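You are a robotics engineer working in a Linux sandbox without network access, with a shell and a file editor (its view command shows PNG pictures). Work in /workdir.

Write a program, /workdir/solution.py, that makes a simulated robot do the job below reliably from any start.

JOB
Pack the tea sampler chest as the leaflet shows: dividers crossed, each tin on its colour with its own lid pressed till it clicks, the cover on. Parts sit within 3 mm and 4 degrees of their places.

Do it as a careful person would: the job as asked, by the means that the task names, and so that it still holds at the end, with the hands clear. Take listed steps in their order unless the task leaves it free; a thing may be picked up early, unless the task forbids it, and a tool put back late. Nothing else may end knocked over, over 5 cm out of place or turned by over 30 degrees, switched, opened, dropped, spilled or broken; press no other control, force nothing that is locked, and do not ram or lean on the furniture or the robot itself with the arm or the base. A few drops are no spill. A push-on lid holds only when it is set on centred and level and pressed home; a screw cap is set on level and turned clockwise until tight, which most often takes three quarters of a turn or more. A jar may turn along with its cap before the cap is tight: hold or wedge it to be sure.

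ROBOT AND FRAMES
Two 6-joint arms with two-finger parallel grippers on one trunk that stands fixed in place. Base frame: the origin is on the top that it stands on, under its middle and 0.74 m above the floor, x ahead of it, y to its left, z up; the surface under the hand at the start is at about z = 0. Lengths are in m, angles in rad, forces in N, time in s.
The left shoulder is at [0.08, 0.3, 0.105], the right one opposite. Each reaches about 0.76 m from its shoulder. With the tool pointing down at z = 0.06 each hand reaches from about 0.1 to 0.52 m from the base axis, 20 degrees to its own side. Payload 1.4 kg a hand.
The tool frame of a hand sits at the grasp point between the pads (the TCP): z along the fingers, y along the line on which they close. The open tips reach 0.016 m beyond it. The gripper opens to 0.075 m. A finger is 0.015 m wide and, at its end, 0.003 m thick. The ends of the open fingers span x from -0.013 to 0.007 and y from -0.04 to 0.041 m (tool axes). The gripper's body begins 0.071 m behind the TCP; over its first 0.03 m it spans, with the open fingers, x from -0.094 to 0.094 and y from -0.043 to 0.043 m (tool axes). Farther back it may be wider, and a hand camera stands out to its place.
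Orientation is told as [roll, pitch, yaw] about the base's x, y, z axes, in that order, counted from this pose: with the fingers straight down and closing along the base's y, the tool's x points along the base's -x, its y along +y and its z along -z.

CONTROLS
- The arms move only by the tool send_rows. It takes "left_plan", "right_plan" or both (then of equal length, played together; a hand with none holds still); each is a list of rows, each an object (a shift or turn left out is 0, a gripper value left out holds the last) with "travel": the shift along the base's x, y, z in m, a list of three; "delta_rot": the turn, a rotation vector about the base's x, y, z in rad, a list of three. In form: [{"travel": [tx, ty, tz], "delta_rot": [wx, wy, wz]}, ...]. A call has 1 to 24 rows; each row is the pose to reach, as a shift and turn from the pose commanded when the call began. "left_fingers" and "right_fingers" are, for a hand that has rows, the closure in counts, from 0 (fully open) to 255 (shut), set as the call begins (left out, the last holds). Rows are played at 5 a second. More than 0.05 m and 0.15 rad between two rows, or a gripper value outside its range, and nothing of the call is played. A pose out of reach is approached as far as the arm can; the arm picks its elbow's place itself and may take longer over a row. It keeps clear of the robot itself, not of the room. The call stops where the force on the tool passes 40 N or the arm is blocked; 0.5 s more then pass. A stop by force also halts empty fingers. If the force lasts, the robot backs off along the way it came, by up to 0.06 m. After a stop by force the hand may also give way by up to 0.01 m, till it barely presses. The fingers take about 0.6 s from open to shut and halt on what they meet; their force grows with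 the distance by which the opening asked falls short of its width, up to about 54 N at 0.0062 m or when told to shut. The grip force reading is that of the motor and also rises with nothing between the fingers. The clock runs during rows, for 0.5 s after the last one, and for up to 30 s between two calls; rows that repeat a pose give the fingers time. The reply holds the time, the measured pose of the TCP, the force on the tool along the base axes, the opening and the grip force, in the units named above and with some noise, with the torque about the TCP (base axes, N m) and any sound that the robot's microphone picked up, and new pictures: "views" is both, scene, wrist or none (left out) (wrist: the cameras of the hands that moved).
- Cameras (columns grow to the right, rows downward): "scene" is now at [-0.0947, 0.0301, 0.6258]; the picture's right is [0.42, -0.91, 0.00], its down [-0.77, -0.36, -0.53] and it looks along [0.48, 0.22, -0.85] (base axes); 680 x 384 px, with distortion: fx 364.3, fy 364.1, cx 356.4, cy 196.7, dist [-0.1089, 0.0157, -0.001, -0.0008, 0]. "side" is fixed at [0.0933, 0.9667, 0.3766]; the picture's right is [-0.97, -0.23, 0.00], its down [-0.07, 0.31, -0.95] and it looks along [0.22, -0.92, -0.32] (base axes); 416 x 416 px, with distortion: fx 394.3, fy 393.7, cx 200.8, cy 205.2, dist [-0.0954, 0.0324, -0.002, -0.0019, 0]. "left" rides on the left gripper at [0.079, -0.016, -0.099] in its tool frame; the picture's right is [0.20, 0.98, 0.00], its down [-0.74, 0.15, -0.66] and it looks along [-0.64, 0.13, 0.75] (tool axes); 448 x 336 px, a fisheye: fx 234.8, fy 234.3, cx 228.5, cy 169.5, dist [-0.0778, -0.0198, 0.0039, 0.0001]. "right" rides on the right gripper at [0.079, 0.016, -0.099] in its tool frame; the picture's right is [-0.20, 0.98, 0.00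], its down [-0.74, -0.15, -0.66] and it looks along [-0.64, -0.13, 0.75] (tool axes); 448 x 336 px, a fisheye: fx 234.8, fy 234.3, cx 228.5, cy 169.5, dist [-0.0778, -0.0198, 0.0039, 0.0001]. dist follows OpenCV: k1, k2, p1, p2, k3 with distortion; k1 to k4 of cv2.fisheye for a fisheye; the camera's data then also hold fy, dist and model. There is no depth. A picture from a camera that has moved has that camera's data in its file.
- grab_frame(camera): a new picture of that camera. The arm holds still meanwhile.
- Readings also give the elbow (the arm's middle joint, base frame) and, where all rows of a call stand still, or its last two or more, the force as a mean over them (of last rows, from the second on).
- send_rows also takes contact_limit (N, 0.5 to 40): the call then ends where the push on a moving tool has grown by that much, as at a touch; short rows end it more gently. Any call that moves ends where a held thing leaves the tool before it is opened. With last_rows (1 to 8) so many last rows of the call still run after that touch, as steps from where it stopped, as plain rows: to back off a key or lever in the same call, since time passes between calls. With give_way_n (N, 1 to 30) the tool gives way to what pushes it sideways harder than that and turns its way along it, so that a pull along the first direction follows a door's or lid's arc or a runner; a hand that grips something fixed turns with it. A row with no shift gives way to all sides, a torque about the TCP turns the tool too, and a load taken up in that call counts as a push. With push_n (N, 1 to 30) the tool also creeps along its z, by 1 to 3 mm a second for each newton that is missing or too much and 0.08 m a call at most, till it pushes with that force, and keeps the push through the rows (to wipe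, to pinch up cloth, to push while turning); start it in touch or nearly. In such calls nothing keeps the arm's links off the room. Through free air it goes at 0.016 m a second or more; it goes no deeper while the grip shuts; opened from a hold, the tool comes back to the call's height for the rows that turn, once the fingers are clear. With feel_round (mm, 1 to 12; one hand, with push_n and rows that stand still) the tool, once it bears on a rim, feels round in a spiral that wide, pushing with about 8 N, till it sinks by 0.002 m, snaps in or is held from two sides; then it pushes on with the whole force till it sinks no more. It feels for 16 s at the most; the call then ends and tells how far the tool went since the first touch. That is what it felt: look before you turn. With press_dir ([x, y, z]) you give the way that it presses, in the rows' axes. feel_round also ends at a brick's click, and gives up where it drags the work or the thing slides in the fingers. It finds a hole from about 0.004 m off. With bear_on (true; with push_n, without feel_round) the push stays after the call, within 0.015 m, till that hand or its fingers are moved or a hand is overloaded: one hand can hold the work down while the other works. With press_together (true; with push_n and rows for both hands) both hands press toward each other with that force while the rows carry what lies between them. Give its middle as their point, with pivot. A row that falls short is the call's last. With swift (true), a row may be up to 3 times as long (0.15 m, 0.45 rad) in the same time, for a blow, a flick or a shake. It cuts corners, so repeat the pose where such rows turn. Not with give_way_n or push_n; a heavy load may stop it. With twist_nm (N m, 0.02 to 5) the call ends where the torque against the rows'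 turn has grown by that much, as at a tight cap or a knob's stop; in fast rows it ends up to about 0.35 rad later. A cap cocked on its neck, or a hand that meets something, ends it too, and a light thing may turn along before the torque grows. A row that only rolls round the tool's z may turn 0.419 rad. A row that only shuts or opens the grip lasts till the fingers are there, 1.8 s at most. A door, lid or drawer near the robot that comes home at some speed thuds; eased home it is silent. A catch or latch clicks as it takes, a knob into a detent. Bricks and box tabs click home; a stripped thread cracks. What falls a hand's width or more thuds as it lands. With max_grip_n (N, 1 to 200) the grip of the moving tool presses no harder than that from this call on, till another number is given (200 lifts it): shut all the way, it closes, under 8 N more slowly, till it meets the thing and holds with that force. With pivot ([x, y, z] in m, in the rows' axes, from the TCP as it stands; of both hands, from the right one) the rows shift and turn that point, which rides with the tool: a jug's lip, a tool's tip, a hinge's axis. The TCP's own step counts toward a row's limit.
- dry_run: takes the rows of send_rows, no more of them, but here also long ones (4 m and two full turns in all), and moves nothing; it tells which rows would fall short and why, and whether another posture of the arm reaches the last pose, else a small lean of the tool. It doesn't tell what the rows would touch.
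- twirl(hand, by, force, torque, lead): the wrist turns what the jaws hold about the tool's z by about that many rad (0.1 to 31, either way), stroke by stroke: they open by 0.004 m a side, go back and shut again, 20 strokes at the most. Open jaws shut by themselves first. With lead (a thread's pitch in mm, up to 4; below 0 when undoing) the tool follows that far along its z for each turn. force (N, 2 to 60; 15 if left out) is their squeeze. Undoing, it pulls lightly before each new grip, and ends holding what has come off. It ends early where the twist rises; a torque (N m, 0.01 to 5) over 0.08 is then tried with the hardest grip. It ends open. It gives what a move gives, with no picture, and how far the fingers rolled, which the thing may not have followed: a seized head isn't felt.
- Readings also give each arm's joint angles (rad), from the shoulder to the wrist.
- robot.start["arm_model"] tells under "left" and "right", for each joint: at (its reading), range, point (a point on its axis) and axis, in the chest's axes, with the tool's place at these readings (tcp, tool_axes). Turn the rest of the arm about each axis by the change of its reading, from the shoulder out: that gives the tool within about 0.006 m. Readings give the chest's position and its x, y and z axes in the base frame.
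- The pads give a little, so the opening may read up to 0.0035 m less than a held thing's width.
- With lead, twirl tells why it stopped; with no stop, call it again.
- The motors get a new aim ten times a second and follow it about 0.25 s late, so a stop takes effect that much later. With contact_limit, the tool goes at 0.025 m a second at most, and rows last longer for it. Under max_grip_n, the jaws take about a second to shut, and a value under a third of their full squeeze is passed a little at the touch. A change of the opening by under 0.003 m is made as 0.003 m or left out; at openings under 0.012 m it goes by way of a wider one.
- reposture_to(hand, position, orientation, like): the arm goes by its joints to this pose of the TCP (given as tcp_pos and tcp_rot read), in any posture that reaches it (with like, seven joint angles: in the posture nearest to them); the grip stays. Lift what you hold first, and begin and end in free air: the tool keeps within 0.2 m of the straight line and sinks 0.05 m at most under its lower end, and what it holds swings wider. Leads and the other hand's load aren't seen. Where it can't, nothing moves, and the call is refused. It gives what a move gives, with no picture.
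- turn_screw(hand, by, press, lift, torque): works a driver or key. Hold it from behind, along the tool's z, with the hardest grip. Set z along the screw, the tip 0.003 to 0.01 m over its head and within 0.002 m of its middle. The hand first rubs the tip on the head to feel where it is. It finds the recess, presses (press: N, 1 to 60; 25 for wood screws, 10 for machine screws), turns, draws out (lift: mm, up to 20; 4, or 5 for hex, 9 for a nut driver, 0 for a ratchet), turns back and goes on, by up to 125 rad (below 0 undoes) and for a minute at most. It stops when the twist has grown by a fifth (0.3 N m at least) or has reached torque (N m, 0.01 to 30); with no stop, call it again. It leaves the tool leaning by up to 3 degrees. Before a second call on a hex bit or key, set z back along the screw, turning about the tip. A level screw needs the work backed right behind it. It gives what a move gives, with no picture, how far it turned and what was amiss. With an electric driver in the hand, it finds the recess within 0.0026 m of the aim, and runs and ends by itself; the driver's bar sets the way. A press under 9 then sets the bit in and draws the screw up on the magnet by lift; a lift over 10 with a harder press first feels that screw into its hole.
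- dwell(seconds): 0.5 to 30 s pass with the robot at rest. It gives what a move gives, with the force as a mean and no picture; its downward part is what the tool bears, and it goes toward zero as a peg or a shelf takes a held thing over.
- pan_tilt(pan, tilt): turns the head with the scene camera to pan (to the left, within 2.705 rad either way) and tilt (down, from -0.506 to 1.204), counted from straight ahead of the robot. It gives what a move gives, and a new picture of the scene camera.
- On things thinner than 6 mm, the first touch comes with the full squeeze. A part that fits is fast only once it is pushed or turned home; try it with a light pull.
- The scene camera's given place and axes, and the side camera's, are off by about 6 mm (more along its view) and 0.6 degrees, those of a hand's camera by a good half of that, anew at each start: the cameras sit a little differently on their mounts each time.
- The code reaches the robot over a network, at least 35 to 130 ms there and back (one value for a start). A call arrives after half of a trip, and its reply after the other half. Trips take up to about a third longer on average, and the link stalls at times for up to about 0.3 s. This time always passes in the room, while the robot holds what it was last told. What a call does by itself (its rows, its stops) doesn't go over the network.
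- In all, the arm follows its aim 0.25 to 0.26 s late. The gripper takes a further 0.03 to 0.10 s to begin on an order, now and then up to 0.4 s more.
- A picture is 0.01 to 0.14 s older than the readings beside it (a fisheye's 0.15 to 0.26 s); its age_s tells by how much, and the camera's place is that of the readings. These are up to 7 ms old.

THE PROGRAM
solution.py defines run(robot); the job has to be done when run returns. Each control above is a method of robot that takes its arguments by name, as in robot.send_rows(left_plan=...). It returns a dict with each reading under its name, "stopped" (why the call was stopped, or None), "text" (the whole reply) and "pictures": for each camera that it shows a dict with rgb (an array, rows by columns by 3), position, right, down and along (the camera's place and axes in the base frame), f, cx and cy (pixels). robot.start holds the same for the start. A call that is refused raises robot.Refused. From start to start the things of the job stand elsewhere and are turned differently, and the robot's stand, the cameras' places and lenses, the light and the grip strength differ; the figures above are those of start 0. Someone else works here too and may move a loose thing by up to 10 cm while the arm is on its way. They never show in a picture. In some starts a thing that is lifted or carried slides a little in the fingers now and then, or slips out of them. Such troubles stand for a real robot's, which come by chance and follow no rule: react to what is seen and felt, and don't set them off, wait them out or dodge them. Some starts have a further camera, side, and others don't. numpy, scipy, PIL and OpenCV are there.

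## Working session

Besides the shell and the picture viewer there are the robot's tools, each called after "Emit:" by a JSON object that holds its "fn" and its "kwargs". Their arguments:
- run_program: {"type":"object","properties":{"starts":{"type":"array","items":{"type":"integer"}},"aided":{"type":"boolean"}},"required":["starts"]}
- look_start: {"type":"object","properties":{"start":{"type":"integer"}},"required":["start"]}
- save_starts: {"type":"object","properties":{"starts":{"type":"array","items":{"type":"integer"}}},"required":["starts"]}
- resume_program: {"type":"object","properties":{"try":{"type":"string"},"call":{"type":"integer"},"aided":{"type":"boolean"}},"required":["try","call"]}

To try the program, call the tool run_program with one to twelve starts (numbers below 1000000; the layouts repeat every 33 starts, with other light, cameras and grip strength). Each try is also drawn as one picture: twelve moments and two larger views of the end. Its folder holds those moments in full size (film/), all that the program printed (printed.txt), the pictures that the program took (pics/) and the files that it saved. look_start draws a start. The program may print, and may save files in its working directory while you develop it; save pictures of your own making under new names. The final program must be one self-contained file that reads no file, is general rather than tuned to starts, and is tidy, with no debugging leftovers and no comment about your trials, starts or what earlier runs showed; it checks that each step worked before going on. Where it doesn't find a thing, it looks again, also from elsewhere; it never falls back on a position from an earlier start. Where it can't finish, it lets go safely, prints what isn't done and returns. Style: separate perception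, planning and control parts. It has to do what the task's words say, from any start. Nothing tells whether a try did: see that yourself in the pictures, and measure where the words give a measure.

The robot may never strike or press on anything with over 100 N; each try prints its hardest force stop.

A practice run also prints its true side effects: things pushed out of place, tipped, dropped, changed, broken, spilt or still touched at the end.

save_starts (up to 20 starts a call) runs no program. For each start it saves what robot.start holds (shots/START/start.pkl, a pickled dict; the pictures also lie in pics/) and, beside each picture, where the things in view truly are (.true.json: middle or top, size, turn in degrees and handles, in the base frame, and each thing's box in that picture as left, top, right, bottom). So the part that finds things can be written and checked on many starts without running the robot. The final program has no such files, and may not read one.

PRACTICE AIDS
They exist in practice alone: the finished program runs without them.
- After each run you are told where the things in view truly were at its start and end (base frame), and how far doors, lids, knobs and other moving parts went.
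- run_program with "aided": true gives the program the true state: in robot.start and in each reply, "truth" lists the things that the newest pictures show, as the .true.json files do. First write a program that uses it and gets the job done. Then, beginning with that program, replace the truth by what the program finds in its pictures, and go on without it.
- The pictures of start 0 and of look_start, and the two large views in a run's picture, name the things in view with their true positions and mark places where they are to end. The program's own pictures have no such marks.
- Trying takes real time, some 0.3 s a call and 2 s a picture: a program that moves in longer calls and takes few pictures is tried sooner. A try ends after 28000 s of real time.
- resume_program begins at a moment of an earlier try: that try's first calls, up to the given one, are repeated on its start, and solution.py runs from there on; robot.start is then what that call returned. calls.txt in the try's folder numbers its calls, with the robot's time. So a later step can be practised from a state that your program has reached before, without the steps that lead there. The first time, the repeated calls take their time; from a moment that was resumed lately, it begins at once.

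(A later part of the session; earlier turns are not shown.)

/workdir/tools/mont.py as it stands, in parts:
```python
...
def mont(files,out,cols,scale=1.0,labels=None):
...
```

```bash
cd /workdir && for f in tools/build.py tools/dv.py tools/geom.py tools/mont.py tools/zoom.py tools/tab.py tools/exlib.py tmp/t1.py tmp/t3.py; do echo "#### $f"; cat $f; done
```

```text
#### tools/build.py
import glob,sys,re
def source(dev=True):
    s=''.join(open(f).read() for f in sorted(glob.glob('/workdir/src/[a-y]_*.py')))
    if not dev: s=''.join(l for l in s.splitlines(True) if '# DEV' not in l)
    return s.rstrip()+'\n'
if __name__=='__main__':
    mode=sys.argv[1] if len(sys.argv)>1 else 'lib'
    open('/workdir/tools/sol.py','w').write(source())
    if mode=='final': open('/workdir/solution.py','w').write(source(False))
    elif mode!='lib': open('/workdir/solution.py','w').write(source()+''.join('\n\n'+open(f).read() for f in sys.argv[1:]))
#### tools/dv.py
import sys,os,pickle,json,glob,time
sys.path.insert(0,'/workdir/tools')
import build; open('/workdir/tools/sol.py','w').write(build.source())
from sol import *
from mont import mont
np.set_printoptions(precision=2,suppress=True,linewidth=170)
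def loadshot(f):
    c=json.load(open(f[:-4]+'.json'));c['rgb']=cv2.imread(f)[:,:,::-1].copy();return c
def readpose(r,h): return rigid(Rotation.from_euler('xyz',r[h+'_tcp_rot']).as_matrix(),r[h+'_tcp_pos'])@TOOL_DOWN
def tw(v): return np.r_[v[:3]/MM,v[3:]/DEG]
def draw(pic,fits,s=3,box=None,gamma=.7,label=None):
    if not isinstance(fits,(list,tuple)): fits=[fits]
    fits=[f.debug if hasattr(f,'debug') else f for f in fits if hasattr(f,'debug') or isinstance(f,tuple)]
    im=pic.rgb[:,:,::-1].astype('uint8');H,W=im.shape[:2]
    if box=='auto' and fits:
        U=np.vstack([f[0].pixels for f in fits]);box=[max(0,int(U[:,0].min())-8),max(0,int(U[:,1].min())-8),min(W,int(U[:,0].max())+9),min(H,int(U[:,1].max())+9)]
    x0,y0,x1,y1=box if box and box!='auto' else (0,0,W,H)
    z=(255*(cv2.resize(im[y0:y1,x0:x1],None,fx=s,fy=s,interpolation=cv2.INTER_CUBIC)/255.)**gamma).astype('uint8')
    for o,m,miss,w in fits:
        for p,k in zip(o.pixels,m):
            cv2.circle(z,(int(((p[0]-x0+.5)*s-.5)*16),int(((p[1]-y0+.5)*s-.5)*16)),13,(0,255,0) if k else (255,0,255),-1,cv2.LINE_AA,4)
    return cv2.rotate(z,cv2.ROTATE_180) if pic.fisheye else z
def mount0(h):
    s=SIDES[h];R=np.array([[.2035*s,.9791,0],[0,0,0],[-.643,.1336*s,.7541]]);R[1]=np.cross(R[2],R[0])
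    return rigid(Rotation.from_matrix(R.T).as_matrix(),[.0793,-.016*s,-.0993])
def handbodies(tool,w):
    return [Body('f+',finger_solids(1),shift(0,w/2),tool),Body('f-',finger_solids(-1),shift(0,-w/2),tool),Body('palm',palm_solids(),None,tool)]
#### tools/geom.py
from dv import *
from scipy.spatial import cKDTree
def rawedges(pic,cam,body):
    view=inverse(cam.world())@body.world();eye=inverse(view)[:3,3];P=[];D=[];K=[]
    for k,s in enumerate(body.solids):
        p,d=s.edges(eye);P.append(p);D.append(d);K.append(np.full(len(p),k))
    return carry(view,np.vstack(P)),np.vstack(D)@view[:3,:3].T
def geomfit(groups,makers,theta,sig,iters=5,reaches=(5,3)):
    """groups: list of (views, freedoms); views: list of (pic,cam,bodies,wanted); makers: body.name -> f(theta)"""
    theta=np.array(theta,float);t0=theta.copy();sig=np.array(sig,float)*np.ones(len(theta))
    for it in range(iters):
        H=np.diag(1/sig**2);g=(t0-theta)/sig**2;allr=[];post=[]
        S={n:m(theta) for n,m in makers.items()};SP=[{n:m(theta+.05*np.eye(len(theta))[j]) for n,m in makers.items()} for j in range(len(theta))]
        for G in groups:
            views,free=G[:2]
            if len(G)==2: G.append({'o':{n:n.pose for n in free},'z':np.zeros(sum(s.shape[1] for s in free.values()))})
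            st=G[2];A=[];B=[];r=[];w=[]
            for pic,cam,bodies,wanted in views:
                for b in bodies:
                    if b.name in S: b.solids=S[b.name]
                o=Outline(pic,cam,bodies,wanted)
                if len(o.points)<8: continue
                off,sc=o.search(3);wd=2 if it<2 else 1 if it<4 else .6
                me=sc/(1+(off/wd)**2)**2;be=me.argmax(1);i=np.arange(len(be))
                Jg=np.zeros((len(be),len(theta)))
                for bi,b in enumerate(bodies):
                    m=o.owner==bi
                    if b.name not in S or not m.any(): continue
                    for j in range(len(theta)):
                        b.solids=SP[j][b.name];P,D=rawedges(pic,cam,b)
                        d,nn=cKDTree(P).query(o.points[m],k=3)
                        e=P[nn]-o.points[m][:,None];e-=D[nn]*(e*D[nn]).sum(-1,keepdims=True)
                        k=(norm(e)+.05*d+abs((D[nn]*unit(o.pull[m])[:,None]).sum(-1))*2e-3).argmin(1);e=e[np.arange(len(k)),k]
                        Jg[m,j]=np.where(norm(e)<.25e-3,(e*o.pull[m]).sum(1)/.05,0)
                    b.solids=S[b.name]
                A.append(o.jacobian(cam,free));B.append(Jg);r.append(off[i,be]);w.append(me[i,be]*4)
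            if not A: continue
            A,B,r,w=np.vstack(A),np.vstack(B),np.concatenate(r),np.concatenate(w);allr.append(r[w>.4])
            Haa=A.T@(A*w[:,None])+np.eye(A.shape[1]);Hab=A.T@(B*w[:,None]);ga=A.T@(w*r)-st['z']
            H+=B.T@(B*w[:,None])-Hab.T@np.linalg.solve(Haa,Hab);g+=B.T@(w*r)-Hab.T@np.linalg.solve(Haa,ga);post.append((free,st,Haa,Hab,ga))
        d=np.linalg.solve(H,g);theta=theta+d
        for free,st,Haa,Hab,ga in post:
            st['z']=st['z']+np.linalg.solve(Haa,ga-Hab@d);a=0
            for n,s in free.items(): n.pose=st['o'][n]@from_twist(s@st['z'][a:a+s.shape[1]]);a+=s.shape[1]
        r=np.concatenate(allr);print(it,len(r),'mad %.3f'%np.median(abs(r)),theta)
    print('sd',np.sqrt(np.diag(np.linalg.inv(H))))
    return theta
def logshots(f):
    out=[];last=None
    for tag,r,cmd in pickle.load(open(f,'rb')):
        if 'left_tcp_pos' in r: last=r;lc=cmd
        if tag=='grab': h=list(r['pictures'])[0];out.append((h,r['pictures'][h],last,lc))
    return out
def rig(h,pose):
    tool=Body('tool',(),pose);seat=Body('seat',(),shift(*mount0(h)[:3,3]),tool);cam=Body('cam',(),rigid(mount0(h)[:3,:3]),seat);return tool,seat,cam
#### tools/mont.py
import sys,cv2,numpy as np
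def mont(files,out,cols,scale=1.0,labels=None):
    ims=[cv2.imread(f) if isinstance(f,str) else f for f in files]
    ims=[cv2.resize(i,None,fx=scale,fy=scale,interpolation=cv2.INTER_AREA if scale<1 else cv2.INTER_CUBIC) for i in ims]
    h=max(i.shape[0] for i in ims); w=max(i.shape[1] for i in ims)
    rows=(len(ims)+cols-1)//cols
    M=np.zeros((rows*h,cols*w,3),np.uint8)
    for k,i in enumerate(ims):
        r,c=divmod(k,cols); M[r*h:r*h+i.shape[0],c*w:c*w+i.shape[1]]=i
        lab=labels[k] if labels else (files[k].replace('/pics','')[-28:] if isinstance(files[k],str) else str(k))
        cv2.putText(M,lab,(c*w+3,r*h+12),cv2.FONT_HERSHEY_SIMPLEX,0.42,(0,255,255),1)
    cv2.imwrite(out,M)
if __name__=='__main__':
    mont(sys.argv[4:],sys.argv[1],int(sys.argv[2]),float(sys.argv[3]))
#### tools/zoom.py
import sys,cv2
def zoom(f,x0,y0,x1,y1,s,gamma=0.6):
    import numpy as np
    im=cv2.imread(f) if isinstance(f,str) else f
    im=cv2.resize(im[y0:y1,x0:x1],None,fx=s,fy=s,interpolation=cv2.INTER_CUBIC)
    return (255*(im/255.)**gamma).astype('uint8')
#### tools/tab.py
import json,glob,pickle,numpy as np
for s in range(33):
    T={}
    for f in glob.glob(f'shots/{s}/pics/*.true.json'):
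        for t in json.load(open(f))['things']: T[t['name']]=t
    d=pickle.load(open(f'shots/{s}/start.pkl','rb'))
    def g(n,y=True):
        if n not in T: return '--'
        t=T[n]; return '(%d,%d%s)'%(t['centre'][0]*1000,t['centre'][1]*1000,(',%d'%t['yaw'] if y else ''))
    print(s,'ch',g('sampler chest'),'cov',g('chest cover'),'blk',g('divider block'),'dk',g('dark divider'),'pl',g('pale divider'),'lf',g('leaflet'), 'S' if 'side' in d['pictures'] else '')
    print('    tins',*[g(c+' tea tin',0) for c in ['red','yellow','green','blue']],'lids',*[g(c+' tin lid',0) for c in ['red','yellow','green','blue']], [T[n]['size'] for n in ['sampler chest','red tea tin','dark divider'] if n in T], [n for n in T if not any(k in n for k in ['tin','divider','chest','leaflet'])])
#### tools/exlib.py
import numpy as np, cv2, pickle
from scipy.spatial.transform import Rotation as Rot
np.set_printoptions(precision=4,suppress=True,linewidth=170)
R0=np.diag([-1.,1.,-1.])
def rpy2R(r): return Rot.from_euler('xyz',r).as_matrix()@R0
def R2rpy(R): return Rot.from_matrix(R@R0.T).as_euler('xyz')
def Rx(a): c,s=np.cos(a),np.sin(a); return np.array([[1,0,0],[0,c,-s],[0,s,c]])
def Ry(a): c,s=np.cos(a),np.sin(a); return np.array([[c,0,s],[0,1,0],[-s,0,c]])
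def Rz(a): c,s=np.cos(a),np.sin(a); return np.array([[c,-s,0],[s,c,0],[0,0,1]])
SG={'left':1,'right':-1}
LF=np.hypot(.245,.06); AF=np.arctan2(.06,.245)
def fk(h,q):
    az,a,b,c,ro,ps=q
    A=Rz(az); el=np.array([.02,0,.105])+Ry(a)@[0,0,.264]
    w=el+Ry(a+b)@[.245,0,.06]; Rw=Ry(a+b+c); w5=w+Rw@[0,0,-.074]
    R=A@Rw@Rx(ro)@Rz(ps)@R0
    return np.array([.06,.3*SG[h],0])+A@w5+R@[.044,0,.1663],R
def ik(h,p,R):
    w5=p-R@[.044,0,.1663]-[.06,.3*SG[h],0]
    az=np.arctan2(w5[1],w5[0]); A=Rz(az)
    th,ro,ps=Rot.from_matrix(A.T@R@R0).as_euler('YXZ')
    w=A.T@w5+Ry(th)@[0,0,.074]-[.02,0,.105]
    d=np.hypot(w[0],w[2])
    if d>.264+LF-1e-4: return None
    a=np.pi/2-np.arctan2(w[2],w[0])-np.arccos((d*d+.264**2-LF**2)/(2*d*.264))
    f=w-Ry(a)@[0,0,.264]; ab=AF-np.arctan2(f[2],f[0])
    return np.array([az,a,ab-a,th-ab,ro,ps])
def margin(h,q):
    if q is None: return -1
    lo=np.array([-2.5,-1.536,0.035-np.pi/2,-1.536-np.pi/2,-1.536,-2.059]);hi=np.array([2.5,2.059,3.054-np.pi/2,1.536-np.pi/2,1.536,2.059])
    return min((q-lo).min(),(hi-q).min())
def qread(h,r):
    j=r[h+'_joint angles'];s=SG[h]
    return np.array([-s*j[0],j[1],j[3]-np.pi/2,j[4]-np.pi/2,s*(j[5]-np.pi/2),s*j[6]])
def tiltR(h,p,tilt,yaw=0):
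    az=np.arctan2(p[1]-.3*SG[h],p[0]-.06)
    return Rz(az)@Ry(-np.radians(tilt))@Rz(np.radians(yaw))@R0
class X:
    def __init__(s,robot):
        s.r=robot; s.last=robot.start; s.log=[('start',robot.start,None)]
        s.cmd={h:(np.array(s.last[h+'_tcp_pos']),rpy2R(s.last[h+'_tcp_rot'])) for h in('left','right')}
    def pose(s,h): return np.array(s.last[h+'_tcp_pos']),rpy2R(s.last[h+'_tcp_rot'])
    def note(s,r,tag=''):
        if 'left_tcp_pos' in r: s.last=r
        s.log.append((tag,r,dict(s.cmd))); return r
    def rep(s,h,r):
        q,Q=s.pose(h);p,R=s.cmd[h]
        qc=ik(h,p,R);qm=ik(h,q,Q)
        ex=[l for l in r['text'].split('\n') if not l.startswith(('left_','right_','chest ','head pan','t:','truth')) and 'joints allow' not in l]
        print(h[0],'t%.1f'%r['t'],p.round(4),'err',((q-p)*1000).round(1),'dq',((qm-qc)*1000).round(0),'F',r[h+'_ft_force'],'w',r[h+'_width'],r[h+'_grasp_force'],r['stopped'] or '',ex or '')
    def move(s,h,p,tilt=None,yaw=0,R=None,step=0.04,hold=0,joint=False,**kw):
        p0,Ra=s.cmd[h]; p=np.array(p,float)
        if R is None: R=Ra if tilt is None else tiltR(h,p,tilt,yaw)
        if margin(h,ik(h,p,R))<0.01: print('UNREACHABLE',p,ik(h,p,R)); return None
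        rv=Rot.from_matrix(R@Ra.T).as_rotvec()
        n=max(1,int(np.ceil(max(np.linalg.norm(p-p0)/step,np.linalg.norm(rv)/0.13))))
        P=[(p0+(p-p0)*k/n,Rot.from_rotvec(rv*k/n).as_matrix()@Ra) for k in range(1,n+1)]
        if min(margin(h,ik(h,*a)) for a in P)<0.005:
            qa,qb=ik(h,p0,Ra),ik(h,p,R); n=int(n*1.4)+1
            P=[fk(h,qa+(qb-qa)*k/n) for k in range(1,n+1)]
        P+=[P[-1]]*hold
        while P:
            C,P=P[:24],P[24:]; p0,Ra=s.cmd[h]
            rows=[{'travel':list(map(float,a-p0)),'delta_rot':list(map(float,Rot.from_matrix(b@Ra.T).as_rotvec()))} for a,b in C]
            r=s.r.send_rows(**{h+'_plan':rows},**kw); s.cmd[h]=C[-1]; s.note(r,'move')
        s.rep(h,r)
        return r
    def grab(s,c): return s.note(s.r.grab_frame(camera=c),'grab')
    def save(s): pickle.dump(s.log,open('log.pkl','wb'))
#### tmp/t1.py
import sys; sys.path.insert(0,'tools')
from dv import *
ims=[];off={'left':[],'right':[]}
for s in range(33):
    d=pickle.load(open(f'shots/{s}/start.pkl','rb'))
    for h in SIDES:
        pic=Picture(d['pictures'][h]);tool=Body('tool',(),readpose(d,h));seat=Body('seat',(),shift(*mount0(h)[:3,3]),tool);cam=Body('cam',(),rigid(mount0(h)[:3,:3]),seat)
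        B=handbodies(tool,d[h+'_width']);t=time.time()
        f=fit_edges(pic,cam,B,{seat:loose(3,3,3,.35,.35,.35)})
        o=tw(to_twist(seat.pose)-np.r_[mount0(h)[:3,3],0,0,0]);off[h].append(o)
        if s<3: print(s,h,o,[(f.found[b],f.expected[b]) for b in B],time.time()-t)
        if s in(2,3): ims.append(draw(pic,f,3,'auto'))
for h in off: print(h,np.mean(off[h],0),np.std(off[h],0))
mont(ims,'tmp/m.png',2)
#### tmp/t3.py
import sys; sys.path.insert(0,'tools')
from geom import *
import sol
S=logshots('runs/006_start16/log.pkl')
MOUNT={}
for h,i in (('right',0),('left',-1)):
    tool,seat,cam=rig(h,np.eye(4));B=handbodies(tool,.075);fit_edges(Picture(S[i][1]),cam,B,{seat:loose(3,3,3,.35,.35,.35)});MOUNT[h]=seat.pose;print(tw(to_twist(seat.pose)))
groups=[];ims=[];rec=[]
for k,(h,shot,r,cmd) in enumerate(S[6:-6]):
    pic=Picture(shot);tool,seat,cam=rig(h,pic.pose@inverse(mount0(h)));read=tool.pose;seat.pose=MOUNT[h]
    ch=Body('chest',chest_solids(),upright(.293,-.011,0,-173*DEG));B=handbodies(tool,.075)+[ch]
    t=time.time();f=fit_edges(pic,cam,B,{tool:loose(6,6,6,2.5,2.5,2.5)},[ch],(25,8,3,3))
    if k%8==0: print(k,h,f.found[ch],f.expected[ch],tw(difference(tool.pose,read)),tw(np.sqrt(np.diag(f.covariance[tool]))),time.time()-t)
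    if k in (0,20,45,50): ims.append(draw(pic,f,3,'auto'))
    groups.append([[(pic,cam,B,[ch])],{tool:loose(6,6,6,2.5,2.5,2.5)}]);rec.append((h,read,tool,r,cmd))
def mk(t):
    i,rim,o,rimo,l,lz,bz,r,sx,sy=t
    return (frame_solids((64+i,60+i),(72+o,68+o),(8,rim),'wood')+frame_solids((72+o,68+o),(78+l,74+l),(bz,lz),'wood')+[box((-72,72),(-68,68),(bz,8),'floor',False)]
      +[Drum(r,(8,8.3),c,at=np.sign(SPOTS[c])*[sx,sy]) for c in COLOURS])
geomfit(groups,{'chest':mk},[0,41.7,0,0,-.2,26,0,21,32.75,30.75],[1,1,1,1,1,1,1,1,.01,1],6)
pickle.dump([(h,read,tool.pose,r,cmd) for h,read,tool,r,cmd in rec],open('tmp/kin.pkl','wb'))
mont(ims,'tmp/m.png',2)
```

View /workdir/start0/pics/000_scene.png

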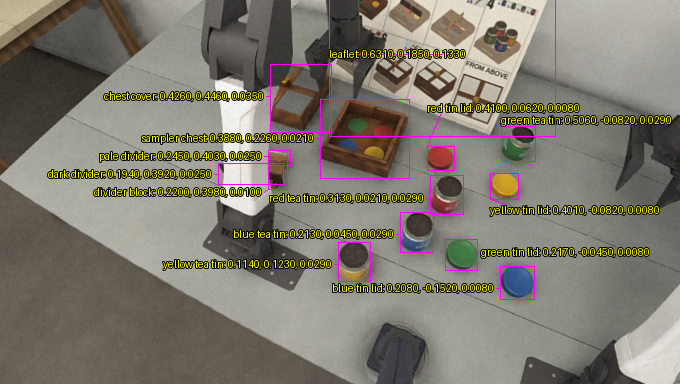

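```bash
cd /workdir && cat shots/16/pics/000_scene.true.json | python3 -c "
import json,sys
d=json.load(sys.stdin)
print({k:v for k,v in d.items() if k!='things'})
for t in d['things']: print(t)
"; ls runs/005_start16/pics | grep png | tr '\n' ' '; python3 tools/tab.py
```

```text
{'time_s': 0.0}
{'name': 'sampler chest', 'centre': [0.293, -0.011, 0.021], 'size': [0.156, 0.148, 0.042], 'yaw': -173.0, 'tilt': 0, 'foot_top_z': [0.0, 0.042], 'box': [316, 165, 391, 238]}
{'name': 'dark divider', 'centre': [0.147, 0.216, 0.025], 'size': [0.134, 0.003, 0.033], 'yaw': -94.0, 'tilt': 0, 'foot_top_z': [0.008, 0.041], 'box': [212, 259, 279, 268]}
{'name': 'pale divider', 'centre': [0.198, 0.213, 0.025], 'size': [0.126, 0.003, 0.033], 'yaw': -94.0, 'tilt': 0, 'foot_top_z': [0.008, 0.041], 'box': [220, 236, 281, 245]}
{'name': 'red tea tin', 'centre': [0.344, -0.394, 0.029], 'size': [0.054, 0.054, 0.058], 'yaw': 76.0, 'tilt': 0, 'foot_top_z': [0.0, 0.058], 'box': [491, 156, 520, 187]}
{'name': 'yellow tea tin', 'centre': [0.119, -0.064, 0.029], 'size': [0.054, 0.054, 0.058], 'yaw': -118.0, 'tilt': 0, 'foot_top_z': [0.0, 0.058], 'box': [368, 251, 397, 285]}
{'name': 'green tea tin', 'centre': [0.105, 0.03, 0.029], 'size': [0.054, 0.054, 0.058], 'yaw': 114.0, 'tilt': 0, 'foot_top_z': [0.0, 0.058], 'box': [322, 260, 350, 295]}
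{'name': 'blue tea tin', 'centre': [0.549, -0.284, 0.029], 'size': [0.054, 0.054, 0.058], 'yaw': -130.0, 'tilt': 0, 'foot_top_z': [0.0, 0.058], 'box': [433, 100, 454, 128]}
{'name': 'chest cover', 'centre': [0.355, 0.203, 0.035], 'size': [0.155, 0.147, 0.069], 'yaw': 98.0, 'tilt': 0, 'foot_top_z': [0.0, 0.069], 'box': [225, 147, 299, 217]}
{'name': 'red tin lid', 'centre': [0.24, -0.47, 0.008], 'size': [0.055, 0.055, 0.015], 'yaw': -55.0, 'tilt': 0, 'foot_top_z': [0.0, 0.015]}
{'name': 'yellow tin lid', 'centre': [0.345, -0.261, 0.008], 'size': [0.055, 0.055, 0.015], 'yaw': -156.0, 'tilt': 0, 'foot_top_z': [0.0, 0.015], 'box': [439, 168, 463, 190]}
{'name': 'green tin lid', 'centre': [0.218, -0.238, 0.008], 'size': [0.055, 0.055, 0.015], 'yaw': -42.0, 'tilt': 0, 'foot_top_z': [0.0, 0.015], 'box': [441, 213, 467, 237]}
{'name': 'blue tin lid', 'centre': [0.319, -0.151, 0.008], 'size': [0.055, 0.055, 0.015], 'yaw': 126.0, 'tilt': 0, 'foot_top_z': [0.0, 0.015], 'box': [398, 178, 421, 201]}
{'name': 'divider block', 'centre': [0.172, 0.214, 0.01], 'size': [0.11, 0.072, 0.02], 'yaw': -94.0, 'tilt': 0, 'foot_top_z': [0.0, 0.02], 'box': [222, 240, 278, 272]}
{'name': 'leaflet', 'centre': [0.579, -0.008, 0.133], 'size': [0.42, 0.193, 0.265], 'yaw': -96.0, 'tilt': 0, 'foot_top_z': [0.0, 0.265], 'box': [252, 17, 437, 146]}
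000_left.png 000_right.png 000_scene.png 000_side.png 002_left.png 004_left.png 006_left.png 009_left.png 011_left.png 014_left.png 016_left.png 020_left.png 022_left.png 024_left.png 026_left.png 029_left.png 031_left.png 036_right.png 038_right.png 042_right.png 045_right.png 048_right.png 050_right.png 0 ch (388,226,-175) cov (426,446,93) blk (220,398,-77) dk (194,392,-77) pl (245,403,-77) lf (631,185,-92) S
    tins (313,21) (114,123) (506,-82) (213,45) lids (410,62) (401,-82) (217,-45) (208,-152) [[0.156, 0.148, 0.042], [0.054, 0.054, 0.058], [0.134, 0.003, 0.033]] []
1 ch (398,83,-92) cov (383,311,-101) blk (223,297,-70) dk (198,288,-70) pl (247,306,-70) lf (630,161,-85) S
    tins (222,169) (267,-217) (172,-29) (98,-171) lids (370,-112) (357,-346) (402,-252) (523,-133) [[0.156, 0.148, 0.042], [0.054, 0.054, 0.058], [0.134, 0.003, 0.033]] []
2 ch (317,31,-89) cov (388,257,-81) blk (220,224,-113) dk (196,234,-113) pl (244,214,-113) lf (622,97,-96) S
    tins (428,-176) (250,-129) (151,34) (440,9) lids (451,114) (352,-101) (107,-162) (450,-75) [[0.156, 0.148, 0.042], [0.054, 0.054, 0.058], [0.134, 0.003, 0.033]] []
3 ch (333,-156,-110) cov (399,91,-89) blk (163,4,-100) dk (138,9,-100) pl (189,-1,-100) lf (620,-150,-91) S
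    tins (154,-150) (166,-239) (261,-351) (386,-438) lids (454,-308) (371,-532) (66,-510) (280,-446) [[0.156, 0.148, 0.042], [0.054, 0.054, 0.058], [0.134, 0.003, 0.033]] []
4 ch (285,113,-86) cov (335,344,-90) blk (197,280,-88) dk (171,279,-88) pl (223,281,-88) lf (572,61,-93) S
    tins (352,-53) (402,-141) (151,-42) (11,-131) lids (78,118) (213,-119) (428,-240) (333,-310) [[0.156, 0.148, 0.042], [0.054, 0.054, 0.058], [0.134, 0.003, 0.033]] []
5 ch (308,68,-78) cov (405,308,102) blk (232,250,-60) dk (210,237,-60) pl (255,263,-60) lf (629,44,-88) S
    tins (301,-81) (472,85) (324,-199) (95,-125) lids (406,-156) (168,73) (234,-178) (191,-349) [[0.156, 0.148, 0.042], [0.054, 0.054, 0.058], [0.134, 0.003, 0.033]] []
6 ch (208,174,-92) cov (387,386,-86) blk (222,352,-115) dk (199,363,-115) pl (246,341,-115) lf (587,180,-91) S
    tins (276,-8) (290,-190) (372,-34) (176,-160) lids (386,156) (136,24) (412,-166) (384,48) [[0.156, 0.148, 0.042], [0.054, 0.054, 0.058], [0.134, 0.003, 0.033]] []
7 ch (328,217,-6) cov (339,422,-79) blk (184,401,-104) dk (159,408,-104) pl (209,395,-104) lf (562,283,-87) S
    tins (538,-73) (136,217) (384,-165) (273,-235) lids (123,84) (126,-38) (254,-91) (410,6) [[0.156, 0.148, 0.042], [0.054, 0.054, 0.058], [0.134, 0.003, 0.033]] []
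8 ch (317,211,-89) cov (401,440,100) blk (255,445,-91) dk (229,446,-91) pl (281,445,-91) lf (627,248,-89) S
    tins (48,-102) (236,31) (154,315) (340,-273) lids (445,-153) (259,-86) (346,12) (458,258) [[0.156, 0.148, 0.042], [0.054, 0.054, 0.058], [0.134, 0.003, 0.033]] []
9 ch (221,33,164) cov (388,242,88) blk (238,242,-114) dk (214,253,-114) pl (262,231,-114) lf (627,145,-87) S
    tins (197,-136) (439,-109) (231,-371) (399,84) lids (304,-175) (569,-169) (173,-274) (474,-220) [[0.156, 0.148, 0.042], [0.054, 0.054, 0.058], [0.134, 0.003, 0.033]] []
10 ch (292,250,130) cov (386,471,-95) blk (196,465,-92) dk (170,466,-92) pl (222,464,-92) lf (595,367,-92) S
    tins (322,9) (274,94) (361,-119) (205,-90) lids (452,106) (245,-218) (137,141) (437,23) [[0.156, 0.148, 0.042], [0.054, 0.054, 0.058], [0.134, 0.003, 0.033]] []
11 ch (349,141,-69) cov (388,392,-90) blk (255,347,-98) dk (230,351,-98) pl (281,343,-98) lf (616,157,-83) S
    tins (290,-121) (147,190) (183,-258) (158,-9) lids (481,-154) (348,-240) (371,-28) (154,83) [[0.156, 0.148, 0.042], [0.054, 0.054, 0.058], [0.134, 0.003, 0.033]] []
12 ch (198,55,120) cov (417,279,-85) blk (243,249,-107) dk (218,256,-107) pl (268,241,-107) lf (628,154,-93) S
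    tins (459,-36) (386,137) (462,-158) (358,-49) lids (249,-339) (442,-334) (238,-219) (226,-106) [[0.156, 0.148, 0.042], [0.054, 0.054, 0.058], [0.134, 0.003, 0.033]] []
13 ch (339,162,-86) cov (401,362,-100) blk (246,347,-96) dk (220,350,-96) pl (271,344,-96) lf (612,227,-90) S
    tins (66,-110) (286,-33) (186,172) (457,-120) lids (177,75) (275,-155) (259,-252) (451,-12) [[0.156, 0.148, 0.042], [0.054, 0.054, 0.058], [0.134, 0.003, 0.033]] []
14 ch (380,172,85) cov (406,391,-100) blk (193,365,-89) dk (167,364,-89) pl (219,365,-89) lf (631,109,-93) S
    tins (342,-81) (254,-187) (144,-72) (190,34) lids (159,154) (136,-185) (502,-165) (456,-53) [[0.156, 0.148, 0.042], [0.054, 0.054, 0.058], [0.134, 0.003, 0.033]] []
15 ch (320,115,89) cov (398,324,-94) blk (167,239,-85) dk (141,236,-85) pl (193,241,-85) lf (633,112,-97) S
    tins (326,-51) (225,-28) (530,-168) (150,118) lids (463,16) (367,-270) (238,-183) (270,-270) [[0.156, 0.148, 0.042], [0.054, 0.054, 0.058], [0.134, 0.003, 0.033]] []
16 ch (293,-11,-173) cov (355,203,98) blk (172,214,-94) dk (147,216,-94) pl (198,213,-94) lf (579,-8,-96) S
    tins (344,-394) (119,-64) (105,30) (549,-284) lids (240,-470) (345,-261) (218,-238) (319,-151) [[0.156, 0.148, 0.042], [0.054, 0.054, 0.058], [0.134, 0.003, 0.033]] []
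17 ch (336,124,-68) cov (393,397,-93) blk (187,350,-66) dk (164,340,-66) pl (211,361,-66) lf (600,232,-94) S
    tins (155,194) (127,-21) (371,-25) (443,-136) lids (308,-290) (336,-124) (195,-203) (137,-108) [[0.156, 0.148, 0.042], [0.054, 0.054, 0.058], [0.134, 0.003, 0.033]] []
18 ch (299,112,-98) cov (380,357,-94) blk (192,366,-79) dk (167,361,-79) pl (218,371,-79) lf (623,52,-83) S
    tins (214,-45) (120,190) (439,134) (434,-169) lids (169,-270) (448,-73) (287,-173) (338,-43) [[0.156, 0.148, 0.042], [0.054, 0.054, 0.058], [0.134, 0.003, 0.033]] []
19 ch (331,71,15) cov (416,281,88) blk (227,249,-58) dk (204,236,-58) pl (249,263,-58) lf (637,70,-98) S
    tins (97,-77) (436,-87) (549,-200) (148,15) lids (301,-170) (195,-88) (160,-184) (231,-284) [[0.156, 0.148, 0.042], [0.054, 0.054, 0.058], [0.134, 0.003, 0.033]] []
20 ch (517,-4,-156) cov (768,-101,-158) blk (724,145,-175) dk (722,171,-175) pl (726,119,-175) lf (588,-346,179) S
    tins (116,-32) (273,-276) (317,31) (354,281) lids (345,-58) (216,-35) (289,-171) (224,86) [[0.156, 0.148, 0.042], [0.054, 0.054, 0.058], [0.134, 0.003, 0.033]] []
21 ch (310,115,-81) cov (406,338,-74) blk (233,305,-78) dk (208,300,-78) pl (259,311,-78) lf (620,133,-88) S
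    tins (133,183) (277,-160) (410,-104) (601,-146) lids (442,20) (478,-194) (171,-52) (377,-310) [[0.156, 0.148, 0.042], [0.054, 0.054, 0.058], [0.134, 0.003, 0.033]] []
22 ch (201,175,-12) cov (362,507,146) blk (181,398,-111) dk (157,407,-111) pl (205,389,-111) lf (581,118,-83) S
    tins (262,-213) (260,-63) (356,294) (61,90) lids (367,132) (138,1) (28,-124) (405,-22) [[0.156, 0.148, 0.042], [0.054, 0.054, 0.058], [0.134, 0.003, 0.033]] []
23 ch (240,158,89) cov (407,382,99) blk (228,356,-92) dk (202,357,-92) pl (254,355,-92) lf (640,166,-99) S
    tins (411,156) (402,-88) (526,-148) (214,-131) lids (432,-4) (310,-13) (210,-261) (426,-175) [[0.156, 0.148, 0.042], [0.054, 0.054, 0.058], [0.134, 0.003, 0.033]] []
24 ch (361,358,173) cov (387,541,-95) blk (148,426,-86) dk (122,424,-86) pl (174,427,-86) lf (611,403,-89) S
    tins (302,210) (182,263) (140,112) (431,102) lids (466,201) (383,-39) (99,19) (302,119) [[0.156, 0.148, 0.042], [0.054, 0.054, 0.058], [0.134, 0.003, 0.033]] []
25 ch (303,-50,-87) cov (385,202,-101) blk (143,105,-114) dk (119,116,-114) pl (166,94,-114) lf (617,-90,-94) S
    tins (283,-218) (381,-230) (306,-408) (418,-357) lids (455,-63) (140,-422) (134,-124) (174,-279) [[0.156, 0.148, 0.042], [0.054, 0.054, 0.058], [0.134, 0.003, 0.033]] []
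26 ch (312,-134,-92) cov (416,74,-100) blk (202,83,-105) dk (177,89,-105) pl (227,76,-105) lf (635,-120,-87) S
    tins (254,-474) (346,-375) (474,-133) (159,-247) lids (161,-82) (127,-551) (483,-398) (68,-466) [[0.156, 0.148, 0.042], [0.054, 0.054, 0.058], [0.134, 0.003, 0.033]] []
27 ch (226,155,-179) cov (388,333,-98) blk (204,332,-62) dk (181,319,-62) pl (227,344,-62) lf (612,49,-82) S
    tins (269,-68) (155,-38) (411,97) (225,-150) lids (361,-104) (329,-186) (470,-220) (264,-273) [[0.156, 0.148, 0.042], [0.054, 0.054, 0.058], [0.134, 0.003, 0.033]] []
28 ch (235,139,-16) cov (389,370,-94) blk (236,354,-98) dk (210,358,-98) pl (262,351,-98) lf (642,164,-83) S
    tins (76,-90) (251,-54) (349,-246) (483,-128) lids (439,233) (149,-212) (437,24) (406,148) [[0.156, 0.148, 0.042], [0.054, 0.054, 0.058], [0.134, 0.003, 0.033]] []
29 ch (383,40,82) cov (392,285,-70) blk (187,185,-72) dk (162,177,-72) pl (212,193,-72) lf (648,74,-84) S
    tins (250,-405) (233,34) (432,-136) (131,39) lids (349,-234) (85,-139) (445,-332) (327,-141) [[0.156, 0.148, 0.042], [0.054, 0.054, 0.058], [0.134, 0.003, 0.033]] []
30 ch (310,46,-88) cov (424,252,-86) blk (227,266,-74) dk (202,259,-74) pl (252,273,-74) lf (637,123,-96) S
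    tins (425,-125) (292,-315) (505,-311) (312,-113) lids (207,-210) (455,94) (144,83) (92,-87) [[0.156, 0.148, 0.042], [0.054, 0.054, 0.058], [0.134, 0.003, 0.033]] []
31 ch (371,144,171) cov (380,381,-178) blk (181,343,-81) dk (156,339,-81) pl (207,347,-81) lf (605,207,-82) S
    tins (36,-93) (187,215) (308,-58) (160,14) lids (351,-165) (181,-68) (294,-295) (442,-106) [[0.156, 0.148, 0.042], [0.054, 0.054, 0.058], [0.134, 0.003, 0.033]] []
32 ch (342,163,-85) cov (379,346,-89) blk (230,382,-88) dk (204,381,-88) pl (256,382,-88) lf (620,235,-78) S
    tins (216,-186) (154,239) (277,-27) (199,-7) lids (468,-124) (172,110) (413,-35) (331,-254) [[0.156, 0.148, 0.042], [0.054, 0.054, 0.058], [0.134, 0.003, 0.033]] []
```

```bash
cd /workdir && python3 - <<'E'
import sys; sys.path.insert(0,'tools')
import cv2,numpy as np
from mont import mont
fs=['020_left','022_left','024_left','026_left','029_left','031_left','036_right','038_right','042_right']
ims=[(255*(cv2.rotate(cv2.imread(f'runs/005_start16/pics/{f}.png'),cv2.ROTATE_180)/255.)**.7).astype('uint8') for f in fs]
mont(ims,'tmp/m.png',3,1.4,fs)
E
```

```text
(no output)
```

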